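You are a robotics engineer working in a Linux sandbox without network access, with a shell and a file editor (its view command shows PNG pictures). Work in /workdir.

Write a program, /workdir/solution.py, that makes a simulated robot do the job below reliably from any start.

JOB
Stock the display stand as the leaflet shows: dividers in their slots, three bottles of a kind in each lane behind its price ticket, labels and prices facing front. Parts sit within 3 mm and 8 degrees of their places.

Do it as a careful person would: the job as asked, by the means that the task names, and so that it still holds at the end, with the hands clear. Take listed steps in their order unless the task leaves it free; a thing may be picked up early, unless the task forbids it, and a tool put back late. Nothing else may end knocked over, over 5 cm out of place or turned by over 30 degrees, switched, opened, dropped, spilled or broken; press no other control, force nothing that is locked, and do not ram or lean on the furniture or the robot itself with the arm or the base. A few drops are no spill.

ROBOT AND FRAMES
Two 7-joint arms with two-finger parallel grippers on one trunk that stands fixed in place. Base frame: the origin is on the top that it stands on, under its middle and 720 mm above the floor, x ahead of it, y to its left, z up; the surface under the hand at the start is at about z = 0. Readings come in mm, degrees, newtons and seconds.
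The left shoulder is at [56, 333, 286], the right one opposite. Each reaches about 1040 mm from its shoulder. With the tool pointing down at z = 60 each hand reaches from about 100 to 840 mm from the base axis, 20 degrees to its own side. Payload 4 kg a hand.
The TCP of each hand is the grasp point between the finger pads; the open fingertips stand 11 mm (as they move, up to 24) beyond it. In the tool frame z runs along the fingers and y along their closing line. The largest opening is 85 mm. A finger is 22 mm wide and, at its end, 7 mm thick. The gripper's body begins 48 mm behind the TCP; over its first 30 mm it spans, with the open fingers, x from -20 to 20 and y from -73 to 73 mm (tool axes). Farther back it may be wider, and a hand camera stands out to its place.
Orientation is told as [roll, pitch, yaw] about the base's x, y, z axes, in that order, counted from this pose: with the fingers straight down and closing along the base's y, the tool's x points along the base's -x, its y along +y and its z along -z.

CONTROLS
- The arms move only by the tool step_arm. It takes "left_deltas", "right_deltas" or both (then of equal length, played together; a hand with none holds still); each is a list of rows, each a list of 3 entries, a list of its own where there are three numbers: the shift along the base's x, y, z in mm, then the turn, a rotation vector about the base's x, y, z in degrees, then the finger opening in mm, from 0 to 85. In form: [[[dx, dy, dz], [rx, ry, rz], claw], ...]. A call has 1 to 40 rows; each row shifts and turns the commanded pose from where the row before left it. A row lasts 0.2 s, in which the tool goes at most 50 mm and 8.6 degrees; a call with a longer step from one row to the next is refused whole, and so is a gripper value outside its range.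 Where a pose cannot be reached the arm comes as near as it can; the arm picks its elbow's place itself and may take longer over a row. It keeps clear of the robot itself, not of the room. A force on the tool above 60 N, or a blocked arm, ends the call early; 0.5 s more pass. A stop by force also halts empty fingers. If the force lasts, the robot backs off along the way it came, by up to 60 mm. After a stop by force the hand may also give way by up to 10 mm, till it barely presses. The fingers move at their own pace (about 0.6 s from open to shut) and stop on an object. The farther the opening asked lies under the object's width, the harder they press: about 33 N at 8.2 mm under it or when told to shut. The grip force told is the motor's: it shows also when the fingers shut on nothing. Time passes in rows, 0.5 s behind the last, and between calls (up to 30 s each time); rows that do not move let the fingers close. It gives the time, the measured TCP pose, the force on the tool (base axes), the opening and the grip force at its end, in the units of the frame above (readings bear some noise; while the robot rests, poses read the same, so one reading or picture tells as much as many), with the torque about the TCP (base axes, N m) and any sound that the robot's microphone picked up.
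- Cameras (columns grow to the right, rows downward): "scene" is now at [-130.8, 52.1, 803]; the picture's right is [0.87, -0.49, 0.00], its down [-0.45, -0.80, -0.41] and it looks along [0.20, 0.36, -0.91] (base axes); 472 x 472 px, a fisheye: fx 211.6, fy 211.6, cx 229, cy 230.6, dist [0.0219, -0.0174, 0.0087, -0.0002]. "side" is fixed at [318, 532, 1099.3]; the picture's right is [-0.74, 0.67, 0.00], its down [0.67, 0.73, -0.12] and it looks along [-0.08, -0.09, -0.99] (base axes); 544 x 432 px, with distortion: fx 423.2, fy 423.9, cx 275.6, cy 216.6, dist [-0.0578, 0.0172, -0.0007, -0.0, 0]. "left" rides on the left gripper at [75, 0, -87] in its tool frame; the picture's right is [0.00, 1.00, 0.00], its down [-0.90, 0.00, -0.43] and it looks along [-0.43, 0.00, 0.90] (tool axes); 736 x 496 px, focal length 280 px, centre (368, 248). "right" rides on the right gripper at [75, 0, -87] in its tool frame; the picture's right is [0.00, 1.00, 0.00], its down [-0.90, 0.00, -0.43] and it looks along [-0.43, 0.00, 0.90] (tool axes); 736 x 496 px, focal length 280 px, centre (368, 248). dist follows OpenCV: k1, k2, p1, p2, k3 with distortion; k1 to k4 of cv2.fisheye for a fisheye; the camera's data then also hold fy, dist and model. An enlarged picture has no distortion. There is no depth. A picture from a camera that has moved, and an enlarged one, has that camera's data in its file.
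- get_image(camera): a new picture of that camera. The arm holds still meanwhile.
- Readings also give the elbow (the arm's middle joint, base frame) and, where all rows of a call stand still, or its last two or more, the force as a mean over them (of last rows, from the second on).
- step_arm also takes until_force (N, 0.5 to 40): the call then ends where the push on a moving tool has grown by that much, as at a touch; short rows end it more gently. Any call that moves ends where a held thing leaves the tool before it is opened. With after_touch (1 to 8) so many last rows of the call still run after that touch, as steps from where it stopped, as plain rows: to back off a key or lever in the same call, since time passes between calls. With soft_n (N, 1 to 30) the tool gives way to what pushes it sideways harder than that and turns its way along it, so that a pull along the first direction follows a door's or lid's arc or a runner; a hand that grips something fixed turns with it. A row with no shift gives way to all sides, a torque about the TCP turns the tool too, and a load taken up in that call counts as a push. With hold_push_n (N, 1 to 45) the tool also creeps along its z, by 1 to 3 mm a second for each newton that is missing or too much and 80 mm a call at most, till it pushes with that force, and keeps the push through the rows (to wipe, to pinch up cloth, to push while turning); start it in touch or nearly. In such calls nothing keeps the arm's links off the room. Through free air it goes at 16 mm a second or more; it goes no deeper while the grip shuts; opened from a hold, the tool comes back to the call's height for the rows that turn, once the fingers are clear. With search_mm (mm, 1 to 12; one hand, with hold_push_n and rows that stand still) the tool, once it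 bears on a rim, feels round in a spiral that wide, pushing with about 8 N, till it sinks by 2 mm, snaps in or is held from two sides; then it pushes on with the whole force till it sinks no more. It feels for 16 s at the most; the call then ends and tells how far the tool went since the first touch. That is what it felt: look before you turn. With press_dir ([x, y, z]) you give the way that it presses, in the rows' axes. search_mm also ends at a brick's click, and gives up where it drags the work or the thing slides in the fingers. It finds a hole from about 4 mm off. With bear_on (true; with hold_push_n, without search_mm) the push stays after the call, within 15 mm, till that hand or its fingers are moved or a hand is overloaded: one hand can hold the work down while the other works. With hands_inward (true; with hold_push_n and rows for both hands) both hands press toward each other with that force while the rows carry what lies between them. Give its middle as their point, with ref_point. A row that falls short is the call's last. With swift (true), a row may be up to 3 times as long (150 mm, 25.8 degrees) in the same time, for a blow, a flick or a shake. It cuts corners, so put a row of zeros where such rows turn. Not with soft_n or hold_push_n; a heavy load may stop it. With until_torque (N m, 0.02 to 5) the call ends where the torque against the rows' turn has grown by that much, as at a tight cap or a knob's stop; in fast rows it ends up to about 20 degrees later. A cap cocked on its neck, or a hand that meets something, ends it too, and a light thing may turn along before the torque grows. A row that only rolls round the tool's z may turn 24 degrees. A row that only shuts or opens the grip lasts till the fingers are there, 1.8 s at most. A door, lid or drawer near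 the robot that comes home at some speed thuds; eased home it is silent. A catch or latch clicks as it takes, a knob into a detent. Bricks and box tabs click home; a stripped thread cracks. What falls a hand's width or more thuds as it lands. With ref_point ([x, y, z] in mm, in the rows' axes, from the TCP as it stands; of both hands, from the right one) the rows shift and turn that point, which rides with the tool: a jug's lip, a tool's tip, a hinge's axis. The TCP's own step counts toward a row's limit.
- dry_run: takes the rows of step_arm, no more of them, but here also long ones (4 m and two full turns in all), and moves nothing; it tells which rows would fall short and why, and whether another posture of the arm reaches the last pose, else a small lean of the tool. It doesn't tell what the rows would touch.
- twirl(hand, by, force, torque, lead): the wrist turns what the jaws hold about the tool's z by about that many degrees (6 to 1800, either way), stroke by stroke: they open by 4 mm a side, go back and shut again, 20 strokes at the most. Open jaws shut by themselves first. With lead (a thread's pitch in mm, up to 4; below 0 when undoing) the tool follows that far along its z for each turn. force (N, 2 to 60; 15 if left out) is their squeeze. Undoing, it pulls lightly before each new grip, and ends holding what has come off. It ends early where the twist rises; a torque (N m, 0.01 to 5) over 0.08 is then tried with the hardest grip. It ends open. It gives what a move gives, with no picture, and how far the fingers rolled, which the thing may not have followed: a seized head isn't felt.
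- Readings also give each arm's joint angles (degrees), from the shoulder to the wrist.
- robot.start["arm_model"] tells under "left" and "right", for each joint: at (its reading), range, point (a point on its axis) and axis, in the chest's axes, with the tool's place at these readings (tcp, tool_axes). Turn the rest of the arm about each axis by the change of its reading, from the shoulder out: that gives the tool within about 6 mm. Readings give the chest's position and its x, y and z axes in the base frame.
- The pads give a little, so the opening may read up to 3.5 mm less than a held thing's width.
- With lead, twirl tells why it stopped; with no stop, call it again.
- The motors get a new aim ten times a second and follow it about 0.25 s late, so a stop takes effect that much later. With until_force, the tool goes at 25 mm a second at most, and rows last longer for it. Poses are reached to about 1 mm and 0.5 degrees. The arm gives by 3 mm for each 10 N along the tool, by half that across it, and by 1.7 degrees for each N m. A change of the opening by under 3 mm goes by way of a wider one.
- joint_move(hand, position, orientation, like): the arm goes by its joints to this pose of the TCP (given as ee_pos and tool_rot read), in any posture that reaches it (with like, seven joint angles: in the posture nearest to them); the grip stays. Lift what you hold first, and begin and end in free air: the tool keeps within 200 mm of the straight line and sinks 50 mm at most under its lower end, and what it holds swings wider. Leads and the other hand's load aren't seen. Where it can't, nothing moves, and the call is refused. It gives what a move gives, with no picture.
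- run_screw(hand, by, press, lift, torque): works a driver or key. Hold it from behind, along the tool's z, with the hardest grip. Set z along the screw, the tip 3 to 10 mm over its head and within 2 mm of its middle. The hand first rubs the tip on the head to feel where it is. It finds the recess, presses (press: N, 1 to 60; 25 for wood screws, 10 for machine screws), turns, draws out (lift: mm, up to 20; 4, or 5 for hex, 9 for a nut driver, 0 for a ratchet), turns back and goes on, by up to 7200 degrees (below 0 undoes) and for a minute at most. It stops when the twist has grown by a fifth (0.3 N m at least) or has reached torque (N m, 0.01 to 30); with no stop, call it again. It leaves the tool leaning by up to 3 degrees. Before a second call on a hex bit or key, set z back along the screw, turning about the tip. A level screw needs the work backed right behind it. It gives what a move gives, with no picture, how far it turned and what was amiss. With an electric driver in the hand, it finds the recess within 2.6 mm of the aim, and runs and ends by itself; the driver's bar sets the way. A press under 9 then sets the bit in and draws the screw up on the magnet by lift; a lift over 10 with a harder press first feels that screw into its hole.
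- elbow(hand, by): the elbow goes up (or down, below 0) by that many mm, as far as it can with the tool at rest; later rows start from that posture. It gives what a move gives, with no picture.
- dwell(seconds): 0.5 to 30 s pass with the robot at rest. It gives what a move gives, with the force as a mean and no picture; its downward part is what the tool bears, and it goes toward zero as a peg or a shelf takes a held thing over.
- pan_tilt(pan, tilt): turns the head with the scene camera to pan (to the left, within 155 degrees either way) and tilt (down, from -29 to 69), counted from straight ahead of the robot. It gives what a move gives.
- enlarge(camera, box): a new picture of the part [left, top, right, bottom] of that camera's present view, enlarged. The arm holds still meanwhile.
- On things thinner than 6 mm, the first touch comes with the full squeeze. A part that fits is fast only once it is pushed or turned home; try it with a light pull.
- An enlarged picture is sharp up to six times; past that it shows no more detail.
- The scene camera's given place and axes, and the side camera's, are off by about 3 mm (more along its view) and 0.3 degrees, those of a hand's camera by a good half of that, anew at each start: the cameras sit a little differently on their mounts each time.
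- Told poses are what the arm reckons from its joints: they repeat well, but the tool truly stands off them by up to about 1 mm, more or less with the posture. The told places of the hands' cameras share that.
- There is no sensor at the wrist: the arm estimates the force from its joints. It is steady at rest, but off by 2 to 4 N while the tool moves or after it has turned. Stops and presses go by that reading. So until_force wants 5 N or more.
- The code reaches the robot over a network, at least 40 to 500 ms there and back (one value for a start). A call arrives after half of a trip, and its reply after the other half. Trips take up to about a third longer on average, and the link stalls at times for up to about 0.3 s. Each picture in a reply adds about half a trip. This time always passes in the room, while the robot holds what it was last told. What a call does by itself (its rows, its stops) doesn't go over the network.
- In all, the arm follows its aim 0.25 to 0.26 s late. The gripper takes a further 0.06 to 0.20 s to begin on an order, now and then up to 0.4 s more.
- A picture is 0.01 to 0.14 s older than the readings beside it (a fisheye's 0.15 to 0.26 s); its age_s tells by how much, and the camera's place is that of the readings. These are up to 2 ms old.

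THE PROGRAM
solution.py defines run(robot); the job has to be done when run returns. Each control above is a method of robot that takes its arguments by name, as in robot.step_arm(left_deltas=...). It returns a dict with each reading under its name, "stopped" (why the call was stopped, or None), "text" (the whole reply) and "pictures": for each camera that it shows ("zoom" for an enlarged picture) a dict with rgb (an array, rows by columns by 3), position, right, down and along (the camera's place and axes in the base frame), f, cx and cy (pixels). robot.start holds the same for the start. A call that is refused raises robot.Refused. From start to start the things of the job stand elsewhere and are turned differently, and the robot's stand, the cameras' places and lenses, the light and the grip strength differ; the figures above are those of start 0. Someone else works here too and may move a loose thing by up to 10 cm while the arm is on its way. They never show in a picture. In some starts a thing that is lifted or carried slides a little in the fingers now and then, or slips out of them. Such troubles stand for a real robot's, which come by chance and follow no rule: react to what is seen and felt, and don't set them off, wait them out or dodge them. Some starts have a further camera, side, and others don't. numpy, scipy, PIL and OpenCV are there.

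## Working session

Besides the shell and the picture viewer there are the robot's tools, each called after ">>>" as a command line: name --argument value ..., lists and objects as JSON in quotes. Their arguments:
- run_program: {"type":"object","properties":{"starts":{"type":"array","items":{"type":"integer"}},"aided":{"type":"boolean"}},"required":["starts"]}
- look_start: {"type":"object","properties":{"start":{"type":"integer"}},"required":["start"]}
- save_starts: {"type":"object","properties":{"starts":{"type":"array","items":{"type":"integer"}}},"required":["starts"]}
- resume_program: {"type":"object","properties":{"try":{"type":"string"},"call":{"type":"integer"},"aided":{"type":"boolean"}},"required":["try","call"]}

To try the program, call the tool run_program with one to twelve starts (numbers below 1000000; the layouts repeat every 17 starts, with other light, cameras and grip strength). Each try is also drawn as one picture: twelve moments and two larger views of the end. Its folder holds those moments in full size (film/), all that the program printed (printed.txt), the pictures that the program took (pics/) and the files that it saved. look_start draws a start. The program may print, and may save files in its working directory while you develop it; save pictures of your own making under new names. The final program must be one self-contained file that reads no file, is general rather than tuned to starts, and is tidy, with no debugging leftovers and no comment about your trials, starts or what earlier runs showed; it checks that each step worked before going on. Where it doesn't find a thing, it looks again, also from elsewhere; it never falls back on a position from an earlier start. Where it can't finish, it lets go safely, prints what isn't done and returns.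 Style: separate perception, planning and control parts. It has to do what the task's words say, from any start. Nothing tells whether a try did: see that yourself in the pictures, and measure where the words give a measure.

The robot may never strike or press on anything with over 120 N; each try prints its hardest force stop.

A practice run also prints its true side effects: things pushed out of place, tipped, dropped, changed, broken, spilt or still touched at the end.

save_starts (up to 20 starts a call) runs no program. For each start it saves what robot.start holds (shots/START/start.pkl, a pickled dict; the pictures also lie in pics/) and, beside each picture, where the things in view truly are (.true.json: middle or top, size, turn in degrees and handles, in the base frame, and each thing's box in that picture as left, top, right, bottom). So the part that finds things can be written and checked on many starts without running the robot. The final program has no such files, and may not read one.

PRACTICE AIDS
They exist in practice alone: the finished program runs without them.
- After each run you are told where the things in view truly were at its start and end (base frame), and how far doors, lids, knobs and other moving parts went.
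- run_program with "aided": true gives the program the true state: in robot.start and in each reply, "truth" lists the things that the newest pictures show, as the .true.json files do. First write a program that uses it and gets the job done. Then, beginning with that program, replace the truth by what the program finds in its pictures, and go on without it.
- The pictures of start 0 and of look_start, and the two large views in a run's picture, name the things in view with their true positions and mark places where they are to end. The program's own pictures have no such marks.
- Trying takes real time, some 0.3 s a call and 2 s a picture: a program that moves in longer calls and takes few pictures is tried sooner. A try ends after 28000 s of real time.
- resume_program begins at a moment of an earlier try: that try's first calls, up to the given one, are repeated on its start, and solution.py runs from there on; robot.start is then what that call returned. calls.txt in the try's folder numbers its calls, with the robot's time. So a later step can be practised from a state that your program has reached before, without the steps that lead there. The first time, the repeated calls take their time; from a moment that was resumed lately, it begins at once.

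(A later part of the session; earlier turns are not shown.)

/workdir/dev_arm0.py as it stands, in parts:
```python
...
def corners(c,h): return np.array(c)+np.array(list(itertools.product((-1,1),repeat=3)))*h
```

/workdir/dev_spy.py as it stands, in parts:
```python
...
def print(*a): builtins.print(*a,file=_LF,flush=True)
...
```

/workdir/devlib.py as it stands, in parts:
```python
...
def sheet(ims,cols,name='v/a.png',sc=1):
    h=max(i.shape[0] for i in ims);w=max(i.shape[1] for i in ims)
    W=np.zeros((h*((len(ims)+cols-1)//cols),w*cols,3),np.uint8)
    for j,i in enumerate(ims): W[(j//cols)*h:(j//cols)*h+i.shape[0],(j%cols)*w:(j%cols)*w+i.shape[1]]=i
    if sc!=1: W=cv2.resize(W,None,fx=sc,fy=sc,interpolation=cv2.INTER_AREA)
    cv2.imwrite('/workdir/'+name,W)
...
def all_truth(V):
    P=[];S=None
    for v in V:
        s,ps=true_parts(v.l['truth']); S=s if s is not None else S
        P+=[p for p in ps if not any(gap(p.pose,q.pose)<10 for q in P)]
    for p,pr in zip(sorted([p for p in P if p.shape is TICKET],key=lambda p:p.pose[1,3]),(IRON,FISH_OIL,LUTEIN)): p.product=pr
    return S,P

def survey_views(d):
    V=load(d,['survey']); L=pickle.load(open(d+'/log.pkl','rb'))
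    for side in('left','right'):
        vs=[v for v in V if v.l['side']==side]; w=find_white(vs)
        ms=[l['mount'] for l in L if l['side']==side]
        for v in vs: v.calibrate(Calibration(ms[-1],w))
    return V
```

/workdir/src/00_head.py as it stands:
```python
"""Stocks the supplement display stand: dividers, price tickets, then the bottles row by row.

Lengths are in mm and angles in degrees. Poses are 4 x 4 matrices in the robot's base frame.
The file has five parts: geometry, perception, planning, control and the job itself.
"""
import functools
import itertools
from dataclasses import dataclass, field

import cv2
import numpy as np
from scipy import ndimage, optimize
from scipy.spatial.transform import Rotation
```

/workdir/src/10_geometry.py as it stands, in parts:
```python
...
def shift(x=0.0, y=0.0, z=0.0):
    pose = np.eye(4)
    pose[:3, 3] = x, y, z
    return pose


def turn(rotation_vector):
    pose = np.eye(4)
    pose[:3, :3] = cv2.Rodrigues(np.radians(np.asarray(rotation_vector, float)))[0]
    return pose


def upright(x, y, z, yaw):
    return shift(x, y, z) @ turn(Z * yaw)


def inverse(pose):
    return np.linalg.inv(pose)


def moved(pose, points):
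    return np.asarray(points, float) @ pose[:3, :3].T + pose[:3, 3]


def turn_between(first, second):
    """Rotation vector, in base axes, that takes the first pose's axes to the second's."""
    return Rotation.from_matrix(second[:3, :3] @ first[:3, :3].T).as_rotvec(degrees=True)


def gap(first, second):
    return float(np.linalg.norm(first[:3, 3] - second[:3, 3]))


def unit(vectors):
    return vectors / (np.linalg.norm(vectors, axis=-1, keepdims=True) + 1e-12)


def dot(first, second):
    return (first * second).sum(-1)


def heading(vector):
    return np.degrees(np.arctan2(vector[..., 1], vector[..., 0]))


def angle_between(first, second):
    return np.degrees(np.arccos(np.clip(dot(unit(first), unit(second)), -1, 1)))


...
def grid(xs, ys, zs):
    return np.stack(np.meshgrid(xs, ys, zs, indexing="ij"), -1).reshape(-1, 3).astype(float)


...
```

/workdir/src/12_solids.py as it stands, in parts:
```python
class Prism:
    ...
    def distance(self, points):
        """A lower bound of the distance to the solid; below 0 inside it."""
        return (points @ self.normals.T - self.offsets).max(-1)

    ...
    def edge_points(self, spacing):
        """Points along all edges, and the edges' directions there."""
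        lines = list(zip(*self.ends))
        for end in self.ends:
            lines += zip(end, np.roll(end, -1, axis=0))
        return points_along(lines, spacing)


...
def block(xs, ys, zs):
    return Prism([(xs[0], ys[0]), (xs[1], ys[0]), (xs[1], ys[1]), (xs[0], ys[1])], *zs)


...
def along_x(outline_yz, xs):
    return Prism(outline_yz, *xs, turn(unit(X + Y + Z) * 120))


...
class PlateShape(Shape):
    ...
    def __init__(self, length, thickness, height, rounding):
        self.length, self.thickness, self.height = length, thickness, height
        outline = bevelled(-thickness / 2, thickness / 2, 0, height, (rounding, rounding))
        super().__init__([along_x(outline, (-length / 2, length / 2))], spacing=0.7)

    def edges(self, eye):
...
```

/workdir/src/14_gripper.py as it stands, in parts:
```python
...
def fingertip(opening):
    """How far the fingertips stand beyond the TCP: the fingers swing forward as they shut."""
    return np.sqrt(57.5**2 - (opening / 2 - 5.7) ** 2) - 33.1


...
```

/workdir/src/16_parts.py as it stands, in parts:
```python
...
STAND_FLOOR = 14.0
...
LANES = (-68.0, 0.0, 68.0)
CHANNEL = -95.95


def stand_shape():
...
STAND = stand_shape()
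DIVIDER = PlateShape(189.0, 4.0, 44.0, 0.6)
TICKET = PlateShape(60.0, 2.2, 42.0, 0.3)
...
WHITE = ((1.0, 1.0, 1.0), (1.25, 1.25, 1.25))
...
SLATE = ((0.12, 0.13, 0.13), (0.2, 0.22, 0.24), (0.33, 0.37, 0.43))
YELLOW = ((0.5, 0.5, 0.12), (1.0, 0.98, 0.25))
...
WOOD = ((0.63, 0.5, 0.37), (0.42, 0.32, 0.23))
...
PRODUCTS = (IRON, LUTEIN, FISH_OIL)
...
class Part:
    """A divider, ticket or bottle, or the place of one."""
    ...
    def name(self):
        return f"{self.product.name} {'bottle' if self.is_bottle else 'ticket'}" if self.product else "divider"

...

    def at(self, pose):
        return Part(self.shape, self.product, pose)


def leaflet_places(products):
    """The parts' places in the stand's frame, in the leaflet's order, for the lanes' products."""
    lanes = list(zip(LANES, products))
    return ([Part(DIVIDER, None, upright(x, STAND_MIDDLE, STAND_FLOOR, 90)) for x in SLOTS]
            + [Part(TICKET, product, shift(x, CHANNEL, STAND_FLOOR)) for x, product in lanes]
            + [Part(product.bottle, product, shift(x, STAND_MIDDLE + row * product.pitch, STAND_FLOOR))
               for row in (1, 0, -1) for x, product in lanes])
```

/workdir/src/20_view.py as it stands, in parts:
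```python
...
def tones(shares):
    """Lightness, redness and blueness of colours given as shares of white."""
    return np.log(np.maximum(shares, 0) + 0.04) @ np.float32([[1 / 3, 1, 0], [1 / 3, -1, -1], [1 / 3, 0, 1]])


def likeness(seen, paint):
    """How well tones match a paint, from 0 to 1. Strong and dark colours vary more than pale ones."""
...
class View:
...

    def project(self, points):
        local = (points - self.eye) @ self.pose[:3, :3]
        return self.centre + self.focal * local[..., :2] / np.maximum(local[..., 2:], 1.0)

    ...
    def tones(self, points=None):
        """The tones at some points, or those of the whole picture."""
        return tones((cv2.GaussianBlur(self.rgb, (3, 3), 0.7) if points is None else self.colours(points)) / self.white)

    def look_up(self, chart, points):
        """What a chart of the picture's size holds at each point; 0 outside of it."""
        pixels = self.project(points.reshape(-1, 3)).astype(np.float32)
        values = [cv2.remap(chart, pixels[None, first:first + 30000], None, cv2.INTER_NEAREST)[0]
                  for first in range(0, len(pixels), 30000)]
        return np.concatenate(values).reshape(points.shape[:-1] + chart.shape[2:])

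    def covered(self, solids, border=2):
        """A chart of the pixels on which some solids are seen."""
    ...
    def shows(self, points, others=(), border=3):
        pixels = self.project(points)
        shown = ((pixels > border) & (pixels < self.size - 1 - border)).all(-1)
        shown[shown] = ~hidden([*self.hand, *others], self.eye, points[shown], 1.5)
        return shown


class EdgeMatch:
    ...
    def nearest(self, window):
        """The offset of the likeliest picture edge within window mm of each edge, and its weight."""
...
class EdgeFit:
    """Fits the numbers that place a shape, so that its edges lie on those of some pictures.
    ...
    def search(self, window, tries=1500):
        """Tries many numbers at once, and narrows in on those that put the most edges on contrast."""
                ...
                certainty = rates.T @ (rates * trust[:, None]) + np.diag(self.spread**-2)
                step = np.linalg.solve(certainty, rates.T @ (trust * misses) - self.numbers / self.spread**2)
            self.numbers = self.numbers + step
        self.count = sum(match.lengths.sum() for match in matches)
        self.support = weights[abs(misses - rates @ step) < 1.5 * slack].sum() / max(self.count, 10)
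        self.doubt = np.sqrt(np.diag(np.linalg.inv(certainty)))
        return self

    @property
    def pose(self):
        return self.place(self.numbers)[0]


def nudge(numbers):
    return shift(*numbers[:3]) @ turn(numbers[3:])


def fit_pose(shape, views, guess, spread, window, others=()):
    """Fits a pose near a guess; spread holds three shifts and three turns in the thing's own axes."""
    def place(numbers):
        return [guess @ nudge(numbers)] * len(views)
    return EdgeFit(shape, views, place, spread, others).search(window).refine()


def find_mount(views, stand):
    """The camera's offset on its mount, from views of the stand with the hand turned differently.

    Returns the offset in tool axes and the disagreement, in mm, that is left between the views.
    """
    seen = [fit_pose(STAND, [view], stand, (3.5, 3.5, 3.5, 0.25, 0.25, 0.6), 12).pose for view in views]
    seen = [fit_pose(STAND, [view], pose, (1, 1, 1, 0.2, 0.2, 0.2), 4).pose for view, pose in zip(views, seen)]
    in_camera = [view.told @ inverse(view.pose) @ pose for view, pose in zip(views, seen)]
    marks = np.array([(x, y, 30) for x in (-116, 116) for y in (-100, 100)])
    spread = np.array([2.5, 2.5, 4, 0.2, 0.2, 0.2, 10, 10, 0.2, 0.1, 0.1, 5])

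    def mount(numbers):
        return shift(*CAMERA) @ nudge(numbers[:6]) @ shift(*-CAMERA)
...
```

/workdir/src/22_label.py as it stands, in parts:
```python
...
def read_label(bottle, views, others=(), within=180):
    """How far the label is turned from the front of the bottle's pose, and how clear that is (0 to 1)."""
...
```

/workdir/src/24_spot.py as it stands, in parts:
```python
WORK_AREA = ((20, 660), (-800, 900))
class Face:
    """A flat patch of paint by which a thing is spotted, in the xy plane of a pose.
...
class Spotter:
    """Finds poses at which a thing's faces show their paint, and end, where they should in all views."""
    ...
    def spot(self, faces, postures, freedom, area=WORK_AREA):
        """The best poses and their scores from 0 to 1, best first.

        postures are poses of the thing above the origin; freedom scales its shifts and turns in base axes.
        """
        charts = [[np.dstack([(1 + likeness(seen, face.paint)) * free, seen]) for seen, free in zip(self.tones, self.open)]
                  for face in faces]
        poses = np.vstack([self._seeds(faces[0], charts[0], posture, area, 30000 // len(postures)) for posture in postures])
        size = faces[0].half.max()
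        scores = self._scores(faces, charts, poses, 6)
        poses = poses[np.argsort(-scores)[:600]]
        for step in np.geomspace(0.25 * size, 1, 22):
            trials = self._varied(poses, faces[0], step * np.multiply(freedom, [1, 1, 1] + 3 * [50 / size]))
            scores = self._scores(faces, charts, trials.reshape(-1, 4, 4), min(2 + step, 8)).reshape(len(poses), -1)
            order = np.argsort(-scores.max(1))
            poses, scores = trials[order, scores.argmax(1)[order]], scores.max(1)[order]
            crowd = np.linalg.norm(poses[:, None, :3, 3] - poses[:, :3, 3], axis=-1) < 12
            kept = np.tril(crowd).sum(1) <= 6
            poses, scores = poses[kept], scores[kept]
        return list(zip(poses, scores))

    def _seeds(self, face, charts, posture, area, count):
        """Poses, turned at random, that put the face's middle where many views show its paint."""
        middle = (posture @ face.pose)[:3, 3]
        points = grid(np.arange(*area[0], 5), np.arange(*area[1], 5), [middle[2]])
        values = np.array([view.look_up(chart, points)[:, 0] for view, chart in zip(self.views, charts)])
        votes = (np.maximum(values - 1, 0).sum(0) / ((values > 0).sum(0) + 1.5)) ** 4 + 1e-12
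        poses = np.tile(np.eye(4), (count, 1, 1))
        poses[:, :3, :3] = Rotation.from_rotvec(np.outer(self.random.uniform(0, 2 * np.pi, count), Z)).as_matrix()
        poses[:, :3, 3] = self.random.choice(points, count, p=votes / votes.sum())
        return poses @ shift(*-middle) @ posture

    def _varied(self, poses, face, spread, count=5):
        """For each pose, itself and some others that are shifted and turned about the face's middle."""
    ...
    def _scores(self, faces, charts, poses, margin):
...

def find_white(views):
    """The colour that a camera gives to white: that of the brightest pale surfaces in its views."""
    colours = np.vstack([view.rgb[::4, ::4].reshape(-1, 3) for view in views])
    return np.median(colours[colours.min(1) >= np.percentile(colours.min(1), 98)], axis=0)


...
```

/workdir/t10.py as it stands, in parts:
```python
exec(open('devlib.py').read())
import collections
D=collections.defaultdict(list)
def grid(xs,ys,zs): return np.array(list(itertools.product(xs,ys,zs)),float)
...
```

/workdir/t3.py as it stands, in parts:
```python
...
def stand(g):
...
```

```bash
cd /workdir && python3 - <<'E'
s=open('src/24_spot.py').read()
a=s.index('        size = faces[0].half.max()'); b=s.index('    def _seeds')
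s=s[:a]+'''        poses, scores = self._thinned(poses, self._scores(faces, charts, poses, 6))
        size = faces[0].half.max()
        for step in np.geomspace(0.25 * size, 1, 8 * np.count_nonzero(freedom)):
            trials = self._varied(poses, faces[0], step * np.multiply(freedom, [1, 1, 1] + 3 * [50 / size]))
            scores = self._scores(faces, charts, trials.reshape(-1, 4, 4), min(2 + step, 8)).reshape(len(poses), -1)
            poses, scores = self._thinned(trials[np.arange(len(poses)), scores.argmax(1)], scores.max(1))
        return list(zip(poses, scores))

    @staticmethod
    def _thinned(poses, scores):
        """The best poses in order, but only a few in each small square of the table."""
        kept, counts = [], collections.Counter()
        for index in np.argsort(-scores):
            square = poses[index, 0, 3] // 12, poses[index, 1, 3] // 12
            counts[square] += 1
            if counts[square] <= 3 and len(kept) < 400:
                kept.append(index)
        return poses[kept], scores[kept]

'''+s[b:s.index('def find_white')]
open('src/24_spot.py','w').write(s)
s=open('src/00_head.py').read().replace('import functools','import collections\nimport functools'); open('src/00_head.py','w').write(s)
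s=open('src/16_parts.py').read()
s=s.replace('''    def at(self, pose):
        return Part(self.shape, self.product, pose)
''','''    @property
    def tilt(self):
        return angle_between(self.pose[:3, 2], Z)

    @property
    def twins(self):
        """The upright poses in which the part looks the same."""
        return [self.pose, self.pose @ turn(Z * 180)] if self.shape is DIVIDER else [self.pose]

    def at(self, pose):
        return Part(self.shape, self.product, pose)

    def flipped(self, axis):
        """The part's pose after half a turn about one of its axes through its middle."""
        return self.pose @ shift(z=self.shape.height / 2) @ turn(axis * 180) @ shift(z=-self.shape.height / 2)

    def is_like(self, other):
        return self.shape is other.shape and self.product is other.product

    def overlaps(self, other):
        points = moved(inverse(other.pose) @ self.pose, self.shape.core)
        return min(solid.distance(points).min() for solid in other.shape.solids) < (0 if other.is_bottle else 5)

    def miss(self, place):
        """How many mm and degrees the part is off a place."""
        angle = min(np.linalg.norm(turn_between(self.pose, pose)) for pose in place.twins)
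        return np.linalg.norm(self.middle - place.middle), angle
''')
s=s.replace('CHANNEL = -95.95\n','CHANNEL = -95.95\nHOLDER_FLOOR = 8.0\n')
open('src/16_parts.py','w').write(s)
s=open('src/12_solids.py').read()
s=s.replace('''    def at(self, pose):
        return [solid.at(pose) for solid in self.solids]
''','''    def at(self, pose):
        return [solid.at(pose) for solid in self.solids]

    @functools.cached_property
    def skin(self):
        """Points all over the thing."""
        return np.vstack([self.corners] + [solid.edge_points(15)[0] for solid in self.solids])

    @functools.cached_property
    def core(self):
        """Points well inside the thing."""
        return self.corners.min(0) + np.ptp(self.corners, axis=0) * grid(np.linspace(0.2, 0.8, 9), (0.2, 0.8), (0.2, 0.5, 0.8))
''')
s=s.replace('''        super().__init__([along_x(outline, (-length / 2, length / 2))], spacing=0.7)
''','''        super().__init__([along_x(outline, (-length / 2, length / 2))], spacing=1.0)
        across = self._edges[(abs(self._edges[:, 4]) > 0.9) & (abs(self._edges[:, 1]) < thickness / 3)]
        self._edges = np.vstack([self._edges] + 12 * [across])  # the short ends have to count beside the long sides
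''')
open('src/12_solids.py','w').write(s)
E
cat > src/26_scene.py <<'E'
ON_LEVEL, ANY_WAY = (1, 1, 0, 0, 0, 1), (1, 1, 1, 1, 1, 1)


def find_white(views):
    """The colour that a camera gives to white: that of the brightest pale surfaces in its views."""
    colours = np.vstack([view.rgb[::4, ::4].reshape(-1, 3) for view in views])
    return np.median(colours[colours.min(1) >= np.percentile(colours.min(1), 98)], axis=0)


def best_views(views, points, others=(), most=5):
    """The views that show the most of some points from the nearest."""
    def worth(view):
        return view.shows(points, others).mean() * view.focal / np.linalg.norm(view.eye - points.mean(0))
    return sorted(views, key=worth, reverse=True)[:most]


def tones_of(views, points, normal, others=()):
    """The tones of points on a flat surface, from all the views that face it."""
    seen = [np.zeros((0, 3))]
    for view in views:
        shown = view.shows(points + 2 * normal, others) & (dot(unit(view.eye - points), normal) > 0.15)
        if shown.any():
            seen.append(view.tones(points[shown]))
    return np.vstack(seen)


def find_stand(views):
    """The stand's pose, or None."""
    faces = [Face(WHITE, upright(0, 0, STAND_FLOOR, 90), (170, 232), "band"),
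             Face(WHITE, shift(z=48) @ turn(X * 14), (232, 209), "band")]
    pose, score = Spotter(views).spot(faces, [np.eye(4)], ON_LEVEL)[0]
    views = best_views(views, moved(pose, STAND.core), most=4)
    fits = [fit_pose(STAND, views, pose @ turn(Z * yaw), (3, 3, 0.3, 0.05, 0.05, 1), 10) for yaw in (0, 180)]
    best = max(fits, key=lambda fit: fit.support)
    return upright(*best.pose[:2, 3], 0, heading(best.pose[:3, 0])) if score > 0.15 and best.support > 0.4 else None


def read_lanes(views, stand):
    """The lanes' products from left to right, by the colours of the headers on the back wall, or None."""
    headers = [tones_of(views, moved(stand, grid(x + np.arange(-26, 27, 2), [98.7], range(52, 69, 2))), -stand[:3, 1])
               for x in LANES]
    if min(map(len, headers)) < 100:
        return None
    hues = np.array([header[:, 1:].mean(0) for header in headers])

    def agreement(products):
        return dot(unit(hues - hues.mean(0)), unit(tones(np.array([p.ticket_paint[-1] for p in products]))[:, 1:])).min()

    best = max(itertools.permutations(PRODUCTS), key=agreement)
    return best if agreement(best) > 0.3 else None


def face_points(plate, side, xs, zs):
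    return moved(plate.pose, grid(xs, [side * plate.shape.thickness / 2], zs))


def read_ticket(ticket, views, others=()):
    """The ticket's pose with the price at its front and, if that is in sight, the name at its top."""
    yellow = 0.0
    for side in (-1, 1):
        seen = tones_of(views, face_points(ticket, side, range(-22, 23, 4), range(15, 28, 3)), side * ticket.pose[:3, 1], others)
        yellow += side * (likeness(seen, YELLOW) - likeness(seen, ticket.product.ticket_paint)).sum()
    ticket = ticket.at(ticket.flipped(Z)) if yellow > 0 else ticket
    foot, head = [tones_of(views, face_points(ticket, -1, range(-8, 9), zs), -ticket.pose[:3, 1], others)
                  for zs in (range(3, 8), range(35, 40))]
    if ticket.tilt > 20 and min(len(foot), len(head)) > 40 and foot[:, 0].mean() > head[:, 0].mean() + 0.1:
        return ticket.flipped(Y)
    return ticket.pose


def paint_share(part, views, others=()):
    """How well a part's cap or faces show their paint, from 0 to 1."""
    if part.is_bottle:
        paint = part.product.cap_paint + tuple(0.6 * np.array(part.product.cap_paint))
        seen = tones_of(views, moved(part.pose, grid((-11, 0, 11), (-11, 0, 11), [part.shape.height])), part.pose[:3, 2], others)
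    else:
        paint = part.product.ticket_paint + YELLOW if part.product else SLATE
        xs = np.linspace(-0.4, 0.4, 9) * part.shape.length
        seen = np.vstack([tones_of(views, face_points(part, side, xs, (16, 24, 32)), side * part.pose[:3, 1], others)
                          for side in (-1, 1)])
    return likeness(seen, paint).mean() if len(seen) > 4 else 1.0


def measure(part, views, others, within, resting=True):
    """A part's exact pose near its supposed one, or None if it isn't there.

    A resting part keeps its height and its tilt.
    """
    rise, tilt = (0.4, 0.1) if resting else (within / 3, 3.0)
    spread = (within / 3, within / 3, rise, tilt, tilt, 0.001 if part.is_bottle and part.tilt < 20 else within / 5)
    middle = shift(*part.middle)

    def place(numbers):
        return [middle @ nudge(numbers) @ inverse(middle) @ part.pose] * len(views)

    fit = EdgeFit(part.shape, views, place, spread, others).search(within).refine()
    return fit.pose if fit.support > 0.5 and paint_share(part.at(fit.pose), views, others) > 0.2 else None


def see_in_hand(part, view, held):
    """A held part's pose in the tool frame, as its own hand's camera shows it, or None.

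    A plate is seen edge-on: that shows how it leans and turns, and where its end is.
    """
    spread = (2.5, 0.3, 7, 1, 4, 0.01) if part.is_bottle else (2, 0.3, 0.01, 0.7, 0.01, 0.7)
    pads = shift(z=fingertip(view.opening) - 8)

    def place(numbers):
        return [view.tool @ pads @ nudge(numbers) @ inverse(pads) @ held]

    fit = EdgeFit(part.shape, [view], place, spread).search(16 if part.is_bottle else 6, 4000).refine()
    return inverse(view.tool) @ fit.pose if fit.support > 0.5 else None


class Clutter:
    """Where the table is bare, and the space that unknown things, such as the leaflet, may take up.

    Space is free if some view looks through it at the table or at a known thing.
    """

    CELL = 15.0

    def __init__(self, views, known, stand):
        self.axes = [np.arange(0, 850, self.CELL), np.arange(*WORK_AREA[1], self.CELL), np.arange(0, 300, self.CELL)]
        points, size = grid(*self.axes), [len(axis) for axis in self.axes]
        around = moved(stand, grid(range(-200, 201, 10), range(-200, 201, 10), [0]))
        around = around[np.min([solid.distance(around) for solid in known], axis=0) > 15]
        table = np.median(tones_of(views, around, Z), axis=0)
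        bare = free = shown = 0
        for view in views:
            open_ = ~view.covered(view.hand, 6)
            on_table = ndimage.binary_erosion((abs(view.tones() - table) < (0.55, 0.065, 0.075)).all(-1), iterations=3)
            bare = bare + view.look_up(np.float32(on_table & open_), points)
            free = free + view.look_up(np.float32((on_table | view.covered(known, 4)) & open_), points)
            shown = shown + view.look_up(np.float32(open_), points)
        taken = ndimage.binary_opening(((free == 0) & (shown >= 3)).reshape(size), np.ones((2, 2, 2)))
        self._room = (ndimage.distance_transform_edt(~taken) - ndimage.distance_transform_edt(taken) - 0.5) * self.CELL
        self._bare = ndimage.distance_transform_edt(bare.reshape(size)[..., 0] >= 2) * self.CELL

    def room(self, points):
        """The distance from each point to unknown things; below 0 within them."""
        cells = (points - [axis[0] for axis in self.axes]) / self.CELL
        above = np.maximum(points[..., 2] - self.axes[2][-1], 0)
        return ndimage.map_coordinates(self._room, np.moveaxis(cells, -1, 0), order=1, mode="nearest") + 3 * above

    def bare_spots(self, radius):
        return grid(*self.axes[:2], [0])[self._bare.ravel() > radius]


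class Scene:
    """The stand, its places, and the parts that are known to be somewhere and are not in a hand."""

    def __init__(self, stand, products):
        self.stand, self.places = stand, leaflet_places(products)
        self.parts, self.holders, self.clutter = [], [], None

    def on_stand(self, place):
        return place.at(self.stand @ place.pose)

    def over_stand(self, point, margin=0.0):
        return (abs(moved(inverse(self.stand), point)[..., :2]) < np.add((116, 101.5), margin)).all(-1)

    def part_solids(self, without=None):
        return [solid for part in self.parts if part is not without for solid in part.solids]

    def solids(self, without=None):
        return STAND.at(self.stand) + self.holders + self.part_solids(without)

    def missing(self, kind):
        return sum(place.is_like(kind) for place in self.places) - sum(part.is_like(kind) for part in self.parts)

    def move_stand(self, stand):
        for part in self.parts:
            if self.over_stand(part.middle):
                part.pose = stand @ inverse(self.stand) @ part.pose
        self.stand = stand

    def measure_stand(self, view, held=()):
        """Brings the stand's pose up to date from a close view; False if it isn't where it was."""
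        fit = self._fit_stand(view, held)
        if fit.count > 120 and fit.support > 0.6:
            self.move_stand(fit.pose)
        return fit.count <= 120 or fit.support > 0.6

    def _fit_stand(self, view, held=()):
        level = upright(*self.stand[:2, 3], 0, heading(self.stand[:3, 0]))
        return fit_pose(STAND, [view], level, (2, 2, 0.6, 0.08, 0.08, 0.5), 7, [*self.part_solids(), *held])

    def inspect(self, views):
        """Measures the parts on the stand against the stand itself; False if something isn't there."""
        fits = [self._fit_stand(view) for view in views]
        fits = [fit for fit in fits if fit.support > 0.6]
        if len(fits) < 2:
            return False
        views = [fit.views[0].carried(self.stand @ inverse(fit.pose)) for fit in fits]
        for part in self.parts:
            if self.over_stand(part.middle) and part.tilt < 20:
                pose = measure(part, views, self.solids(part), 10, resting=part.is_bottle)
                if pose is None:
                    return False
                part.pose = pose
                if part.is_bottle:
                    angle, clarity = read_label(part, views, self.solids(part))
                    part.pose = pose @ turn(Z * angle * (clarity > 0.25))
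        return True

    def survey(self, views, stand):
        """Finds all the parts anew."""
        self.move_stand(stand)
        earlier, self.parts = self.parts, []
        self._find_standing_bottles(views)
        for place in map(self.on_stand, self.places):
            if not place.is_bottle:
                self._admit(place, views, resting=False)
        self._find_racked_plates(views)
        for kind in {place.name: place for place in self.places}.values():
            if self.missing(kind):
                self._find_fallen(kind, views)
        for part in self.parts:
            self._find_front(part, views, earlier)
        self.clutter = Clutter(views, self.solids(), stand)

    def _admit(self, part, views, resting=True):
        """Takes in a supposed part if there is room for it and its edges are seen."""
        if not self.missing(part) or any(part.overlaps(other) or other.overlaps(part) for other in self.parts):
            return False
        others = self.solids()
        pose = measure(part, best_views(views, moved(part.pose, part.shape.core), others), others, 8, resting)
        if pose is not None:
            self.parts.append(part.at(pose))
        return pose is not None

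    def _admit_best(self, found, views, least, resting=True):
        """Tries distinct (score, part) pairs, best first."""
        tried = []
        for score, part in sorted(found, key=lambda pair: -pair[0]):
            if score > least and len(tried) < 30 and not any(p.is_like(part) and p.miss(part)[0] < 6 for p in tried):
                tried.append(part)
                self._admit(part, views, resting)

    def _find_standing_bottles(self, views):
        spotter, found = Spotter(views), []
        for product, floor in itertools.product(PRODUCTS, (0, STAND_FLOOR)):
            cap = Face(product.cap_paint, shift(z=product.bottle.height), 2 * [2 * product.bottle.cap_radius], "disc")
            found += [(score, Part(product.bottle, product, pose))
                      for pose, score in spotter.spot([cap], [shift(z=floor)], (1, 1, 0, 0, 0, 0))
                      if self.over_stand(pose[:3, 3]) == (floor > 0)]
        self._admit_best(found, views, 0.4)

    def _find_racked_plates(self, views):
        spotter, known = Spotter(views, self.part_solids()), list(self.parts)
        for kind in {place.name: place for place in self.places if not place.is_bottle and self.missing(place)}.values():
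            band = (Face(WOOD, shift(z=8), (70, 36), "band") if kind.product
                    else Face(SLATE, shift(z=DIVIDER.height), (DIVIDER.length, DIVIDER.thickness), "band"))
            found = spotter.spot([plate_face(kind), band], [shift(z=HOLDER_FLOOR)], ON_LEVEL)
            self._admit_best([(score, kind.at(pose)) for pose, score in found if not self.over_stand(pose[:3, 3])],
                             views, 0.15 if kind.product else 0.27)
        if not self.holders:
            self.holders = [solid for part in self.parts if part not in known for solid in holder_of(part)]

    def _find_fallen(self, kind, views):
        shape, lying = kind.shape, turn(X * 90) @ shift(z=-kind.shape.height / 2)
        if kind.is_bottle:
            faces = [Face(paint, shift(z=np.mean(ends)) @ turn(X * 90), (2 * radius, np.ptp(ends)))
                     for paint, radius, ends in ((kind.product.label_paint, shape.radius, shape.label),
                                                 (kind.product.cap_paint, shape.cap_radius, shape.cap))]
            postures = [shift(z=shape.radius + floor) @ lying for floor in (0, STAND_FLOOR, 45)]
        else:
            faces = [plate_face(kind)]
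            postures = [shift(z=height) @ turn(X * roll) @ lying for height, roll in ((2, 0), (16, 0), (20, 50), (35, 40), (55, 0))]
        found = Spotter(views, self.part_solids()).spot(faces, postures, ANY_WAY)
        self._admit_best([(score, kind.at(pose)) for pose, score in found if moved(pose, shape.corners)[:, 2].min() > -12],
                         views, 0.2, resting=False)

    def _find_front(self, part, views, earlier):
        """Turns a part's pose so that its front is where the print says, or else where it was before."""
        views = best_views(views, moved(part.pose, part.shape.core), self.solids(part), 8)
        if not part.is_bottle and part.tilt > 90:
            part.pose = part.flipped(X)
        if part.shape is TICKET and not (self.over_stand(part.middle) and part.tilt < 20):
            part.pose = read_ticket(part, views, self.solids(part))
        if part.is_bottle and part.tilt < 20:
            same = [old for old in earlier if old.is_like(part) and old.miss(part)[0] < 4]
            angle = (heading(same[0].pose[:3, 0]) - heading(part.pose[:3, 0]) if same
                     else read_label(part, views, self.solids(part))[0])
            part.pose = part.pose @ turn(Z * angle)


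def plate_face(plate):
    paint = plate.product.ticket_paint + YELLOW if plate.product else SLATE
    return Face(paint, shift(z=plate.shape.height / 2) @ turn(X * 90), (plate.shape.length, plate.shape.height))


def holder_of(plate):
    """The piece of the rack or of the ticket strip in which a plate stands."""
    if plate.product:
        return [block((-44, 44), (-18, 18), (-HOLDER_FLOOR, 8)).at(plate.pose)]
    return [block(xs, (-18, 18), (-HOLDER_FLOOR, top)).at(plate.pose)
            for xs, top in (((-58, -42), 15), ((-42, 42), 0), ((42, 58), 15))]


E
python3 - <<'E'
s=open('/workdir/src/20_view.py').read()
s=s.replace('''    def project(self, points):''','''    def carried(self, motion):
        """The same picture, as if the whole hand had stood elsewhere by a small motion."""
        view = copy.copy(self)
        view.pose, view.eye = motion @ self.pose, moved(motion, self.eye)
        view.hand = [solid.at(motion) for solid in self.hand]
        return view

    def project(self, points):''',1)
open('/workdir/src/20_view.py','w').write(s)
s=open('/workdir/src/00_head.py').read().replace('import functools','import copy\nimport functools'); open('/workdir/src/00_head.py','w').write(s)
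E
cat > t13.py <<'E'
exec(open('devlib.py').read())
ims=[]; SUP=[]
_r=EdgeFit.refine
def refine(s,*a): _r(s,*a); SUP.append(s.support); return s
EdgeFit.refine=refine
_a=Scene._admit
def admit(s,part,views,resting=True):
    n=len(SUP); r=_a(s,part,views,resting)
    if len(SUP)>n: print(part.name[:2]+part.name[-1]+('+' if r else '-')+'%.0f'%(100*SUP[-1])+('/%.0f'%(100*paint_share(s.parts[-1],views,s.solids(s.parts[-1]))) if r else ''),end=' ')
    return r
Scene._admit=admit
for d in sys.argv[1:]:
    V=survey_views(d); S,P=all_truth(V); t=time.time(); st=find_stand(V); L=read_lanes(V,st); print('##',d,round(gap(S,st)),np.round(SUP[-2:],2),L==PRODUCTS if L else None)
    sc=Scene(st,PRODUCTS); sc.survey(V,st); print('\n  ',len(sc.parts),round(time.time()-t),[(p.name,np.round(min([q.miss(p) for q in sc.parts if q.is_like(p)]+[(999,0)])).tolist()) for p in P if not any(q.is_like(p) and q.miss(p)[0]<4 and q.miss(p)[1]<10 for q in sc.parts)])
    h=((sc.clutter._room<0)*sc.clutter.axes[2]).max(2); im=np.dstack([h*.85,(sc.clutter._bare>50)*120,h*.85]).astype(np.uint8)[::-1,::-1]; ims.append(cv2.resize(im,None,fx=4,fy=4,interpolation=0))
sheet(ims,3)
E
python3 t13.py runs/007_start? runs/006_start9
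```

```text
## runs/007_start0 1 [0.77 0.7 ] True
fie+64/91 fie+61/88 lue+81/78 lue+78/78 lue+62/96 fie+65/84 ire+81/85 ire+85/79 ire+78/82 dir-27 dir-31 dir-27 dir-39 irt-70 lut-53 fit-60 dir+84/59 dir+90/65 dir+92/57 dir+86/65 irt+64/71 lut+66/64 fit+65/71 
   16 18 []
## runs/007_start1 1 [0.85 0.63] True
fie+73/86 lue+84/88 ire+85/87 fie+73/87 lue+83/85 ire+86/93 fie+73/91 lue+78/87 ire+82/94 dir-28 dir-25 dir-20 dir-30 irt-84 lut-76 fit-82 dir+74/52 dir+72/62 dir+73/52 dir+72/48 irt+67/66 lut+64/53 fit+58/56 
   16 19 []
## runs/007_start2 1 [0.94 0.82] True
fie+93/93 fie+90/91 ire+98/95 ire+93/94 ire+96/93 fie+93/90 lue+92/75 lue+96/76 lue+93/78 dir-46 dir-33 dir-27 dir-39 irt-95 lut-82 fit-88 dir+86/55 dir+87/51 dir+84/52 dir+82/44 irt+72/81 lut+71/72 fit+63/71 
   16 19 []
## runs/007_start3 1 [0.9  0.79] True
fie+88/93 fie+86/92 ire+81/98 ire+95/96 lue+89/78 fie+96/94 ire+86/90 lue+87/66 lue+89/71 dir-43 dir-35 dir-28 dir-35 irt-86 lut-94 fit-80 dir+86/75 dir+85/57 dir+85/49 dir+84/55 irt+72/78 lut+71/78 fit+71/71 
   16 18 []
## runs/007_start4 1 [0.85 0.72] True
ire+81/96 fie+72/92 fie+71/94 ire+85/88 ire+91/93 fie+70/85 lue+72/78 lue+71/76 lue+78/72 dir-38 dir-30 dir-29 dir-51 irt-74 lut-68 fit-84 dir+89/61 dir+83/41 dir+87/33 dir+90/31 irt+73/65 lut+78/70 fit+72/56 
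   16 18 []
## runs/007_start5 1 [0.86 0.73] True
lue+84/86 fie+75/79 lue+89/82 ire+87/94 ire+89/81 lue+88/76 ire+95/81 fie+85/78 fie+77/66 dir-50 dir-29 dir-34 dir-56 irt-80 lut-65 fit-73 dir+85/57 dir+83/47 dir+75/49 dir+77/50 irt+64/81 lut+74/60 fit+70/75 
   16 19 []
## runs/007_start6 1 [0.82 0.72] True
fie+78/95 lue+88/86 ire+88/92 fie+85/90 lue+87/87 ire+94/91 lue+80/89 ire+90/89 fie+79/73 dir-53 dir-25 dir-31 dir-50 irt-86 lut-77 fit-86 dir+68/50 dir+83/51 dir+78/53 dir+76/71 irt+51/73 lut+58/48 fit+58/20 
   16 20 []
## runs/007_start7 1 [0.93 0.78] True
fie+85/93 fie+79/94 fie+85/92 ire+87/90 ire+88/95 ire+97/94 lue+86/74 lue+85/78 lue+85/79 dir-40 dir-27 dir-36 dir-33 irt-75 lut-75 fit-73 dir+85/44 dir+85/55 dir+89/41 dir+84/49 irt+68/71 lut+70/65 fit+69/55 
   16 19 []
## runs/006_start9 1 [0.83 0.76] True
ire+95/96 fie+91/93 lue+93/80 ire+92/93 fie+79/88 fie+93/85 lue+84/83 ire+90/88 lue+84/75 dir-51 dir-46 dir-44 dir-53 irt-84 lut-86 fit-88 dir+80/36 dir+78/36 dir+79/37 dir+84/54 irt+80/59 lut+70/35 fit-80 fit-58 fit+52/32 
   16 21 [('fish oil ticket', [999, 0])]
```

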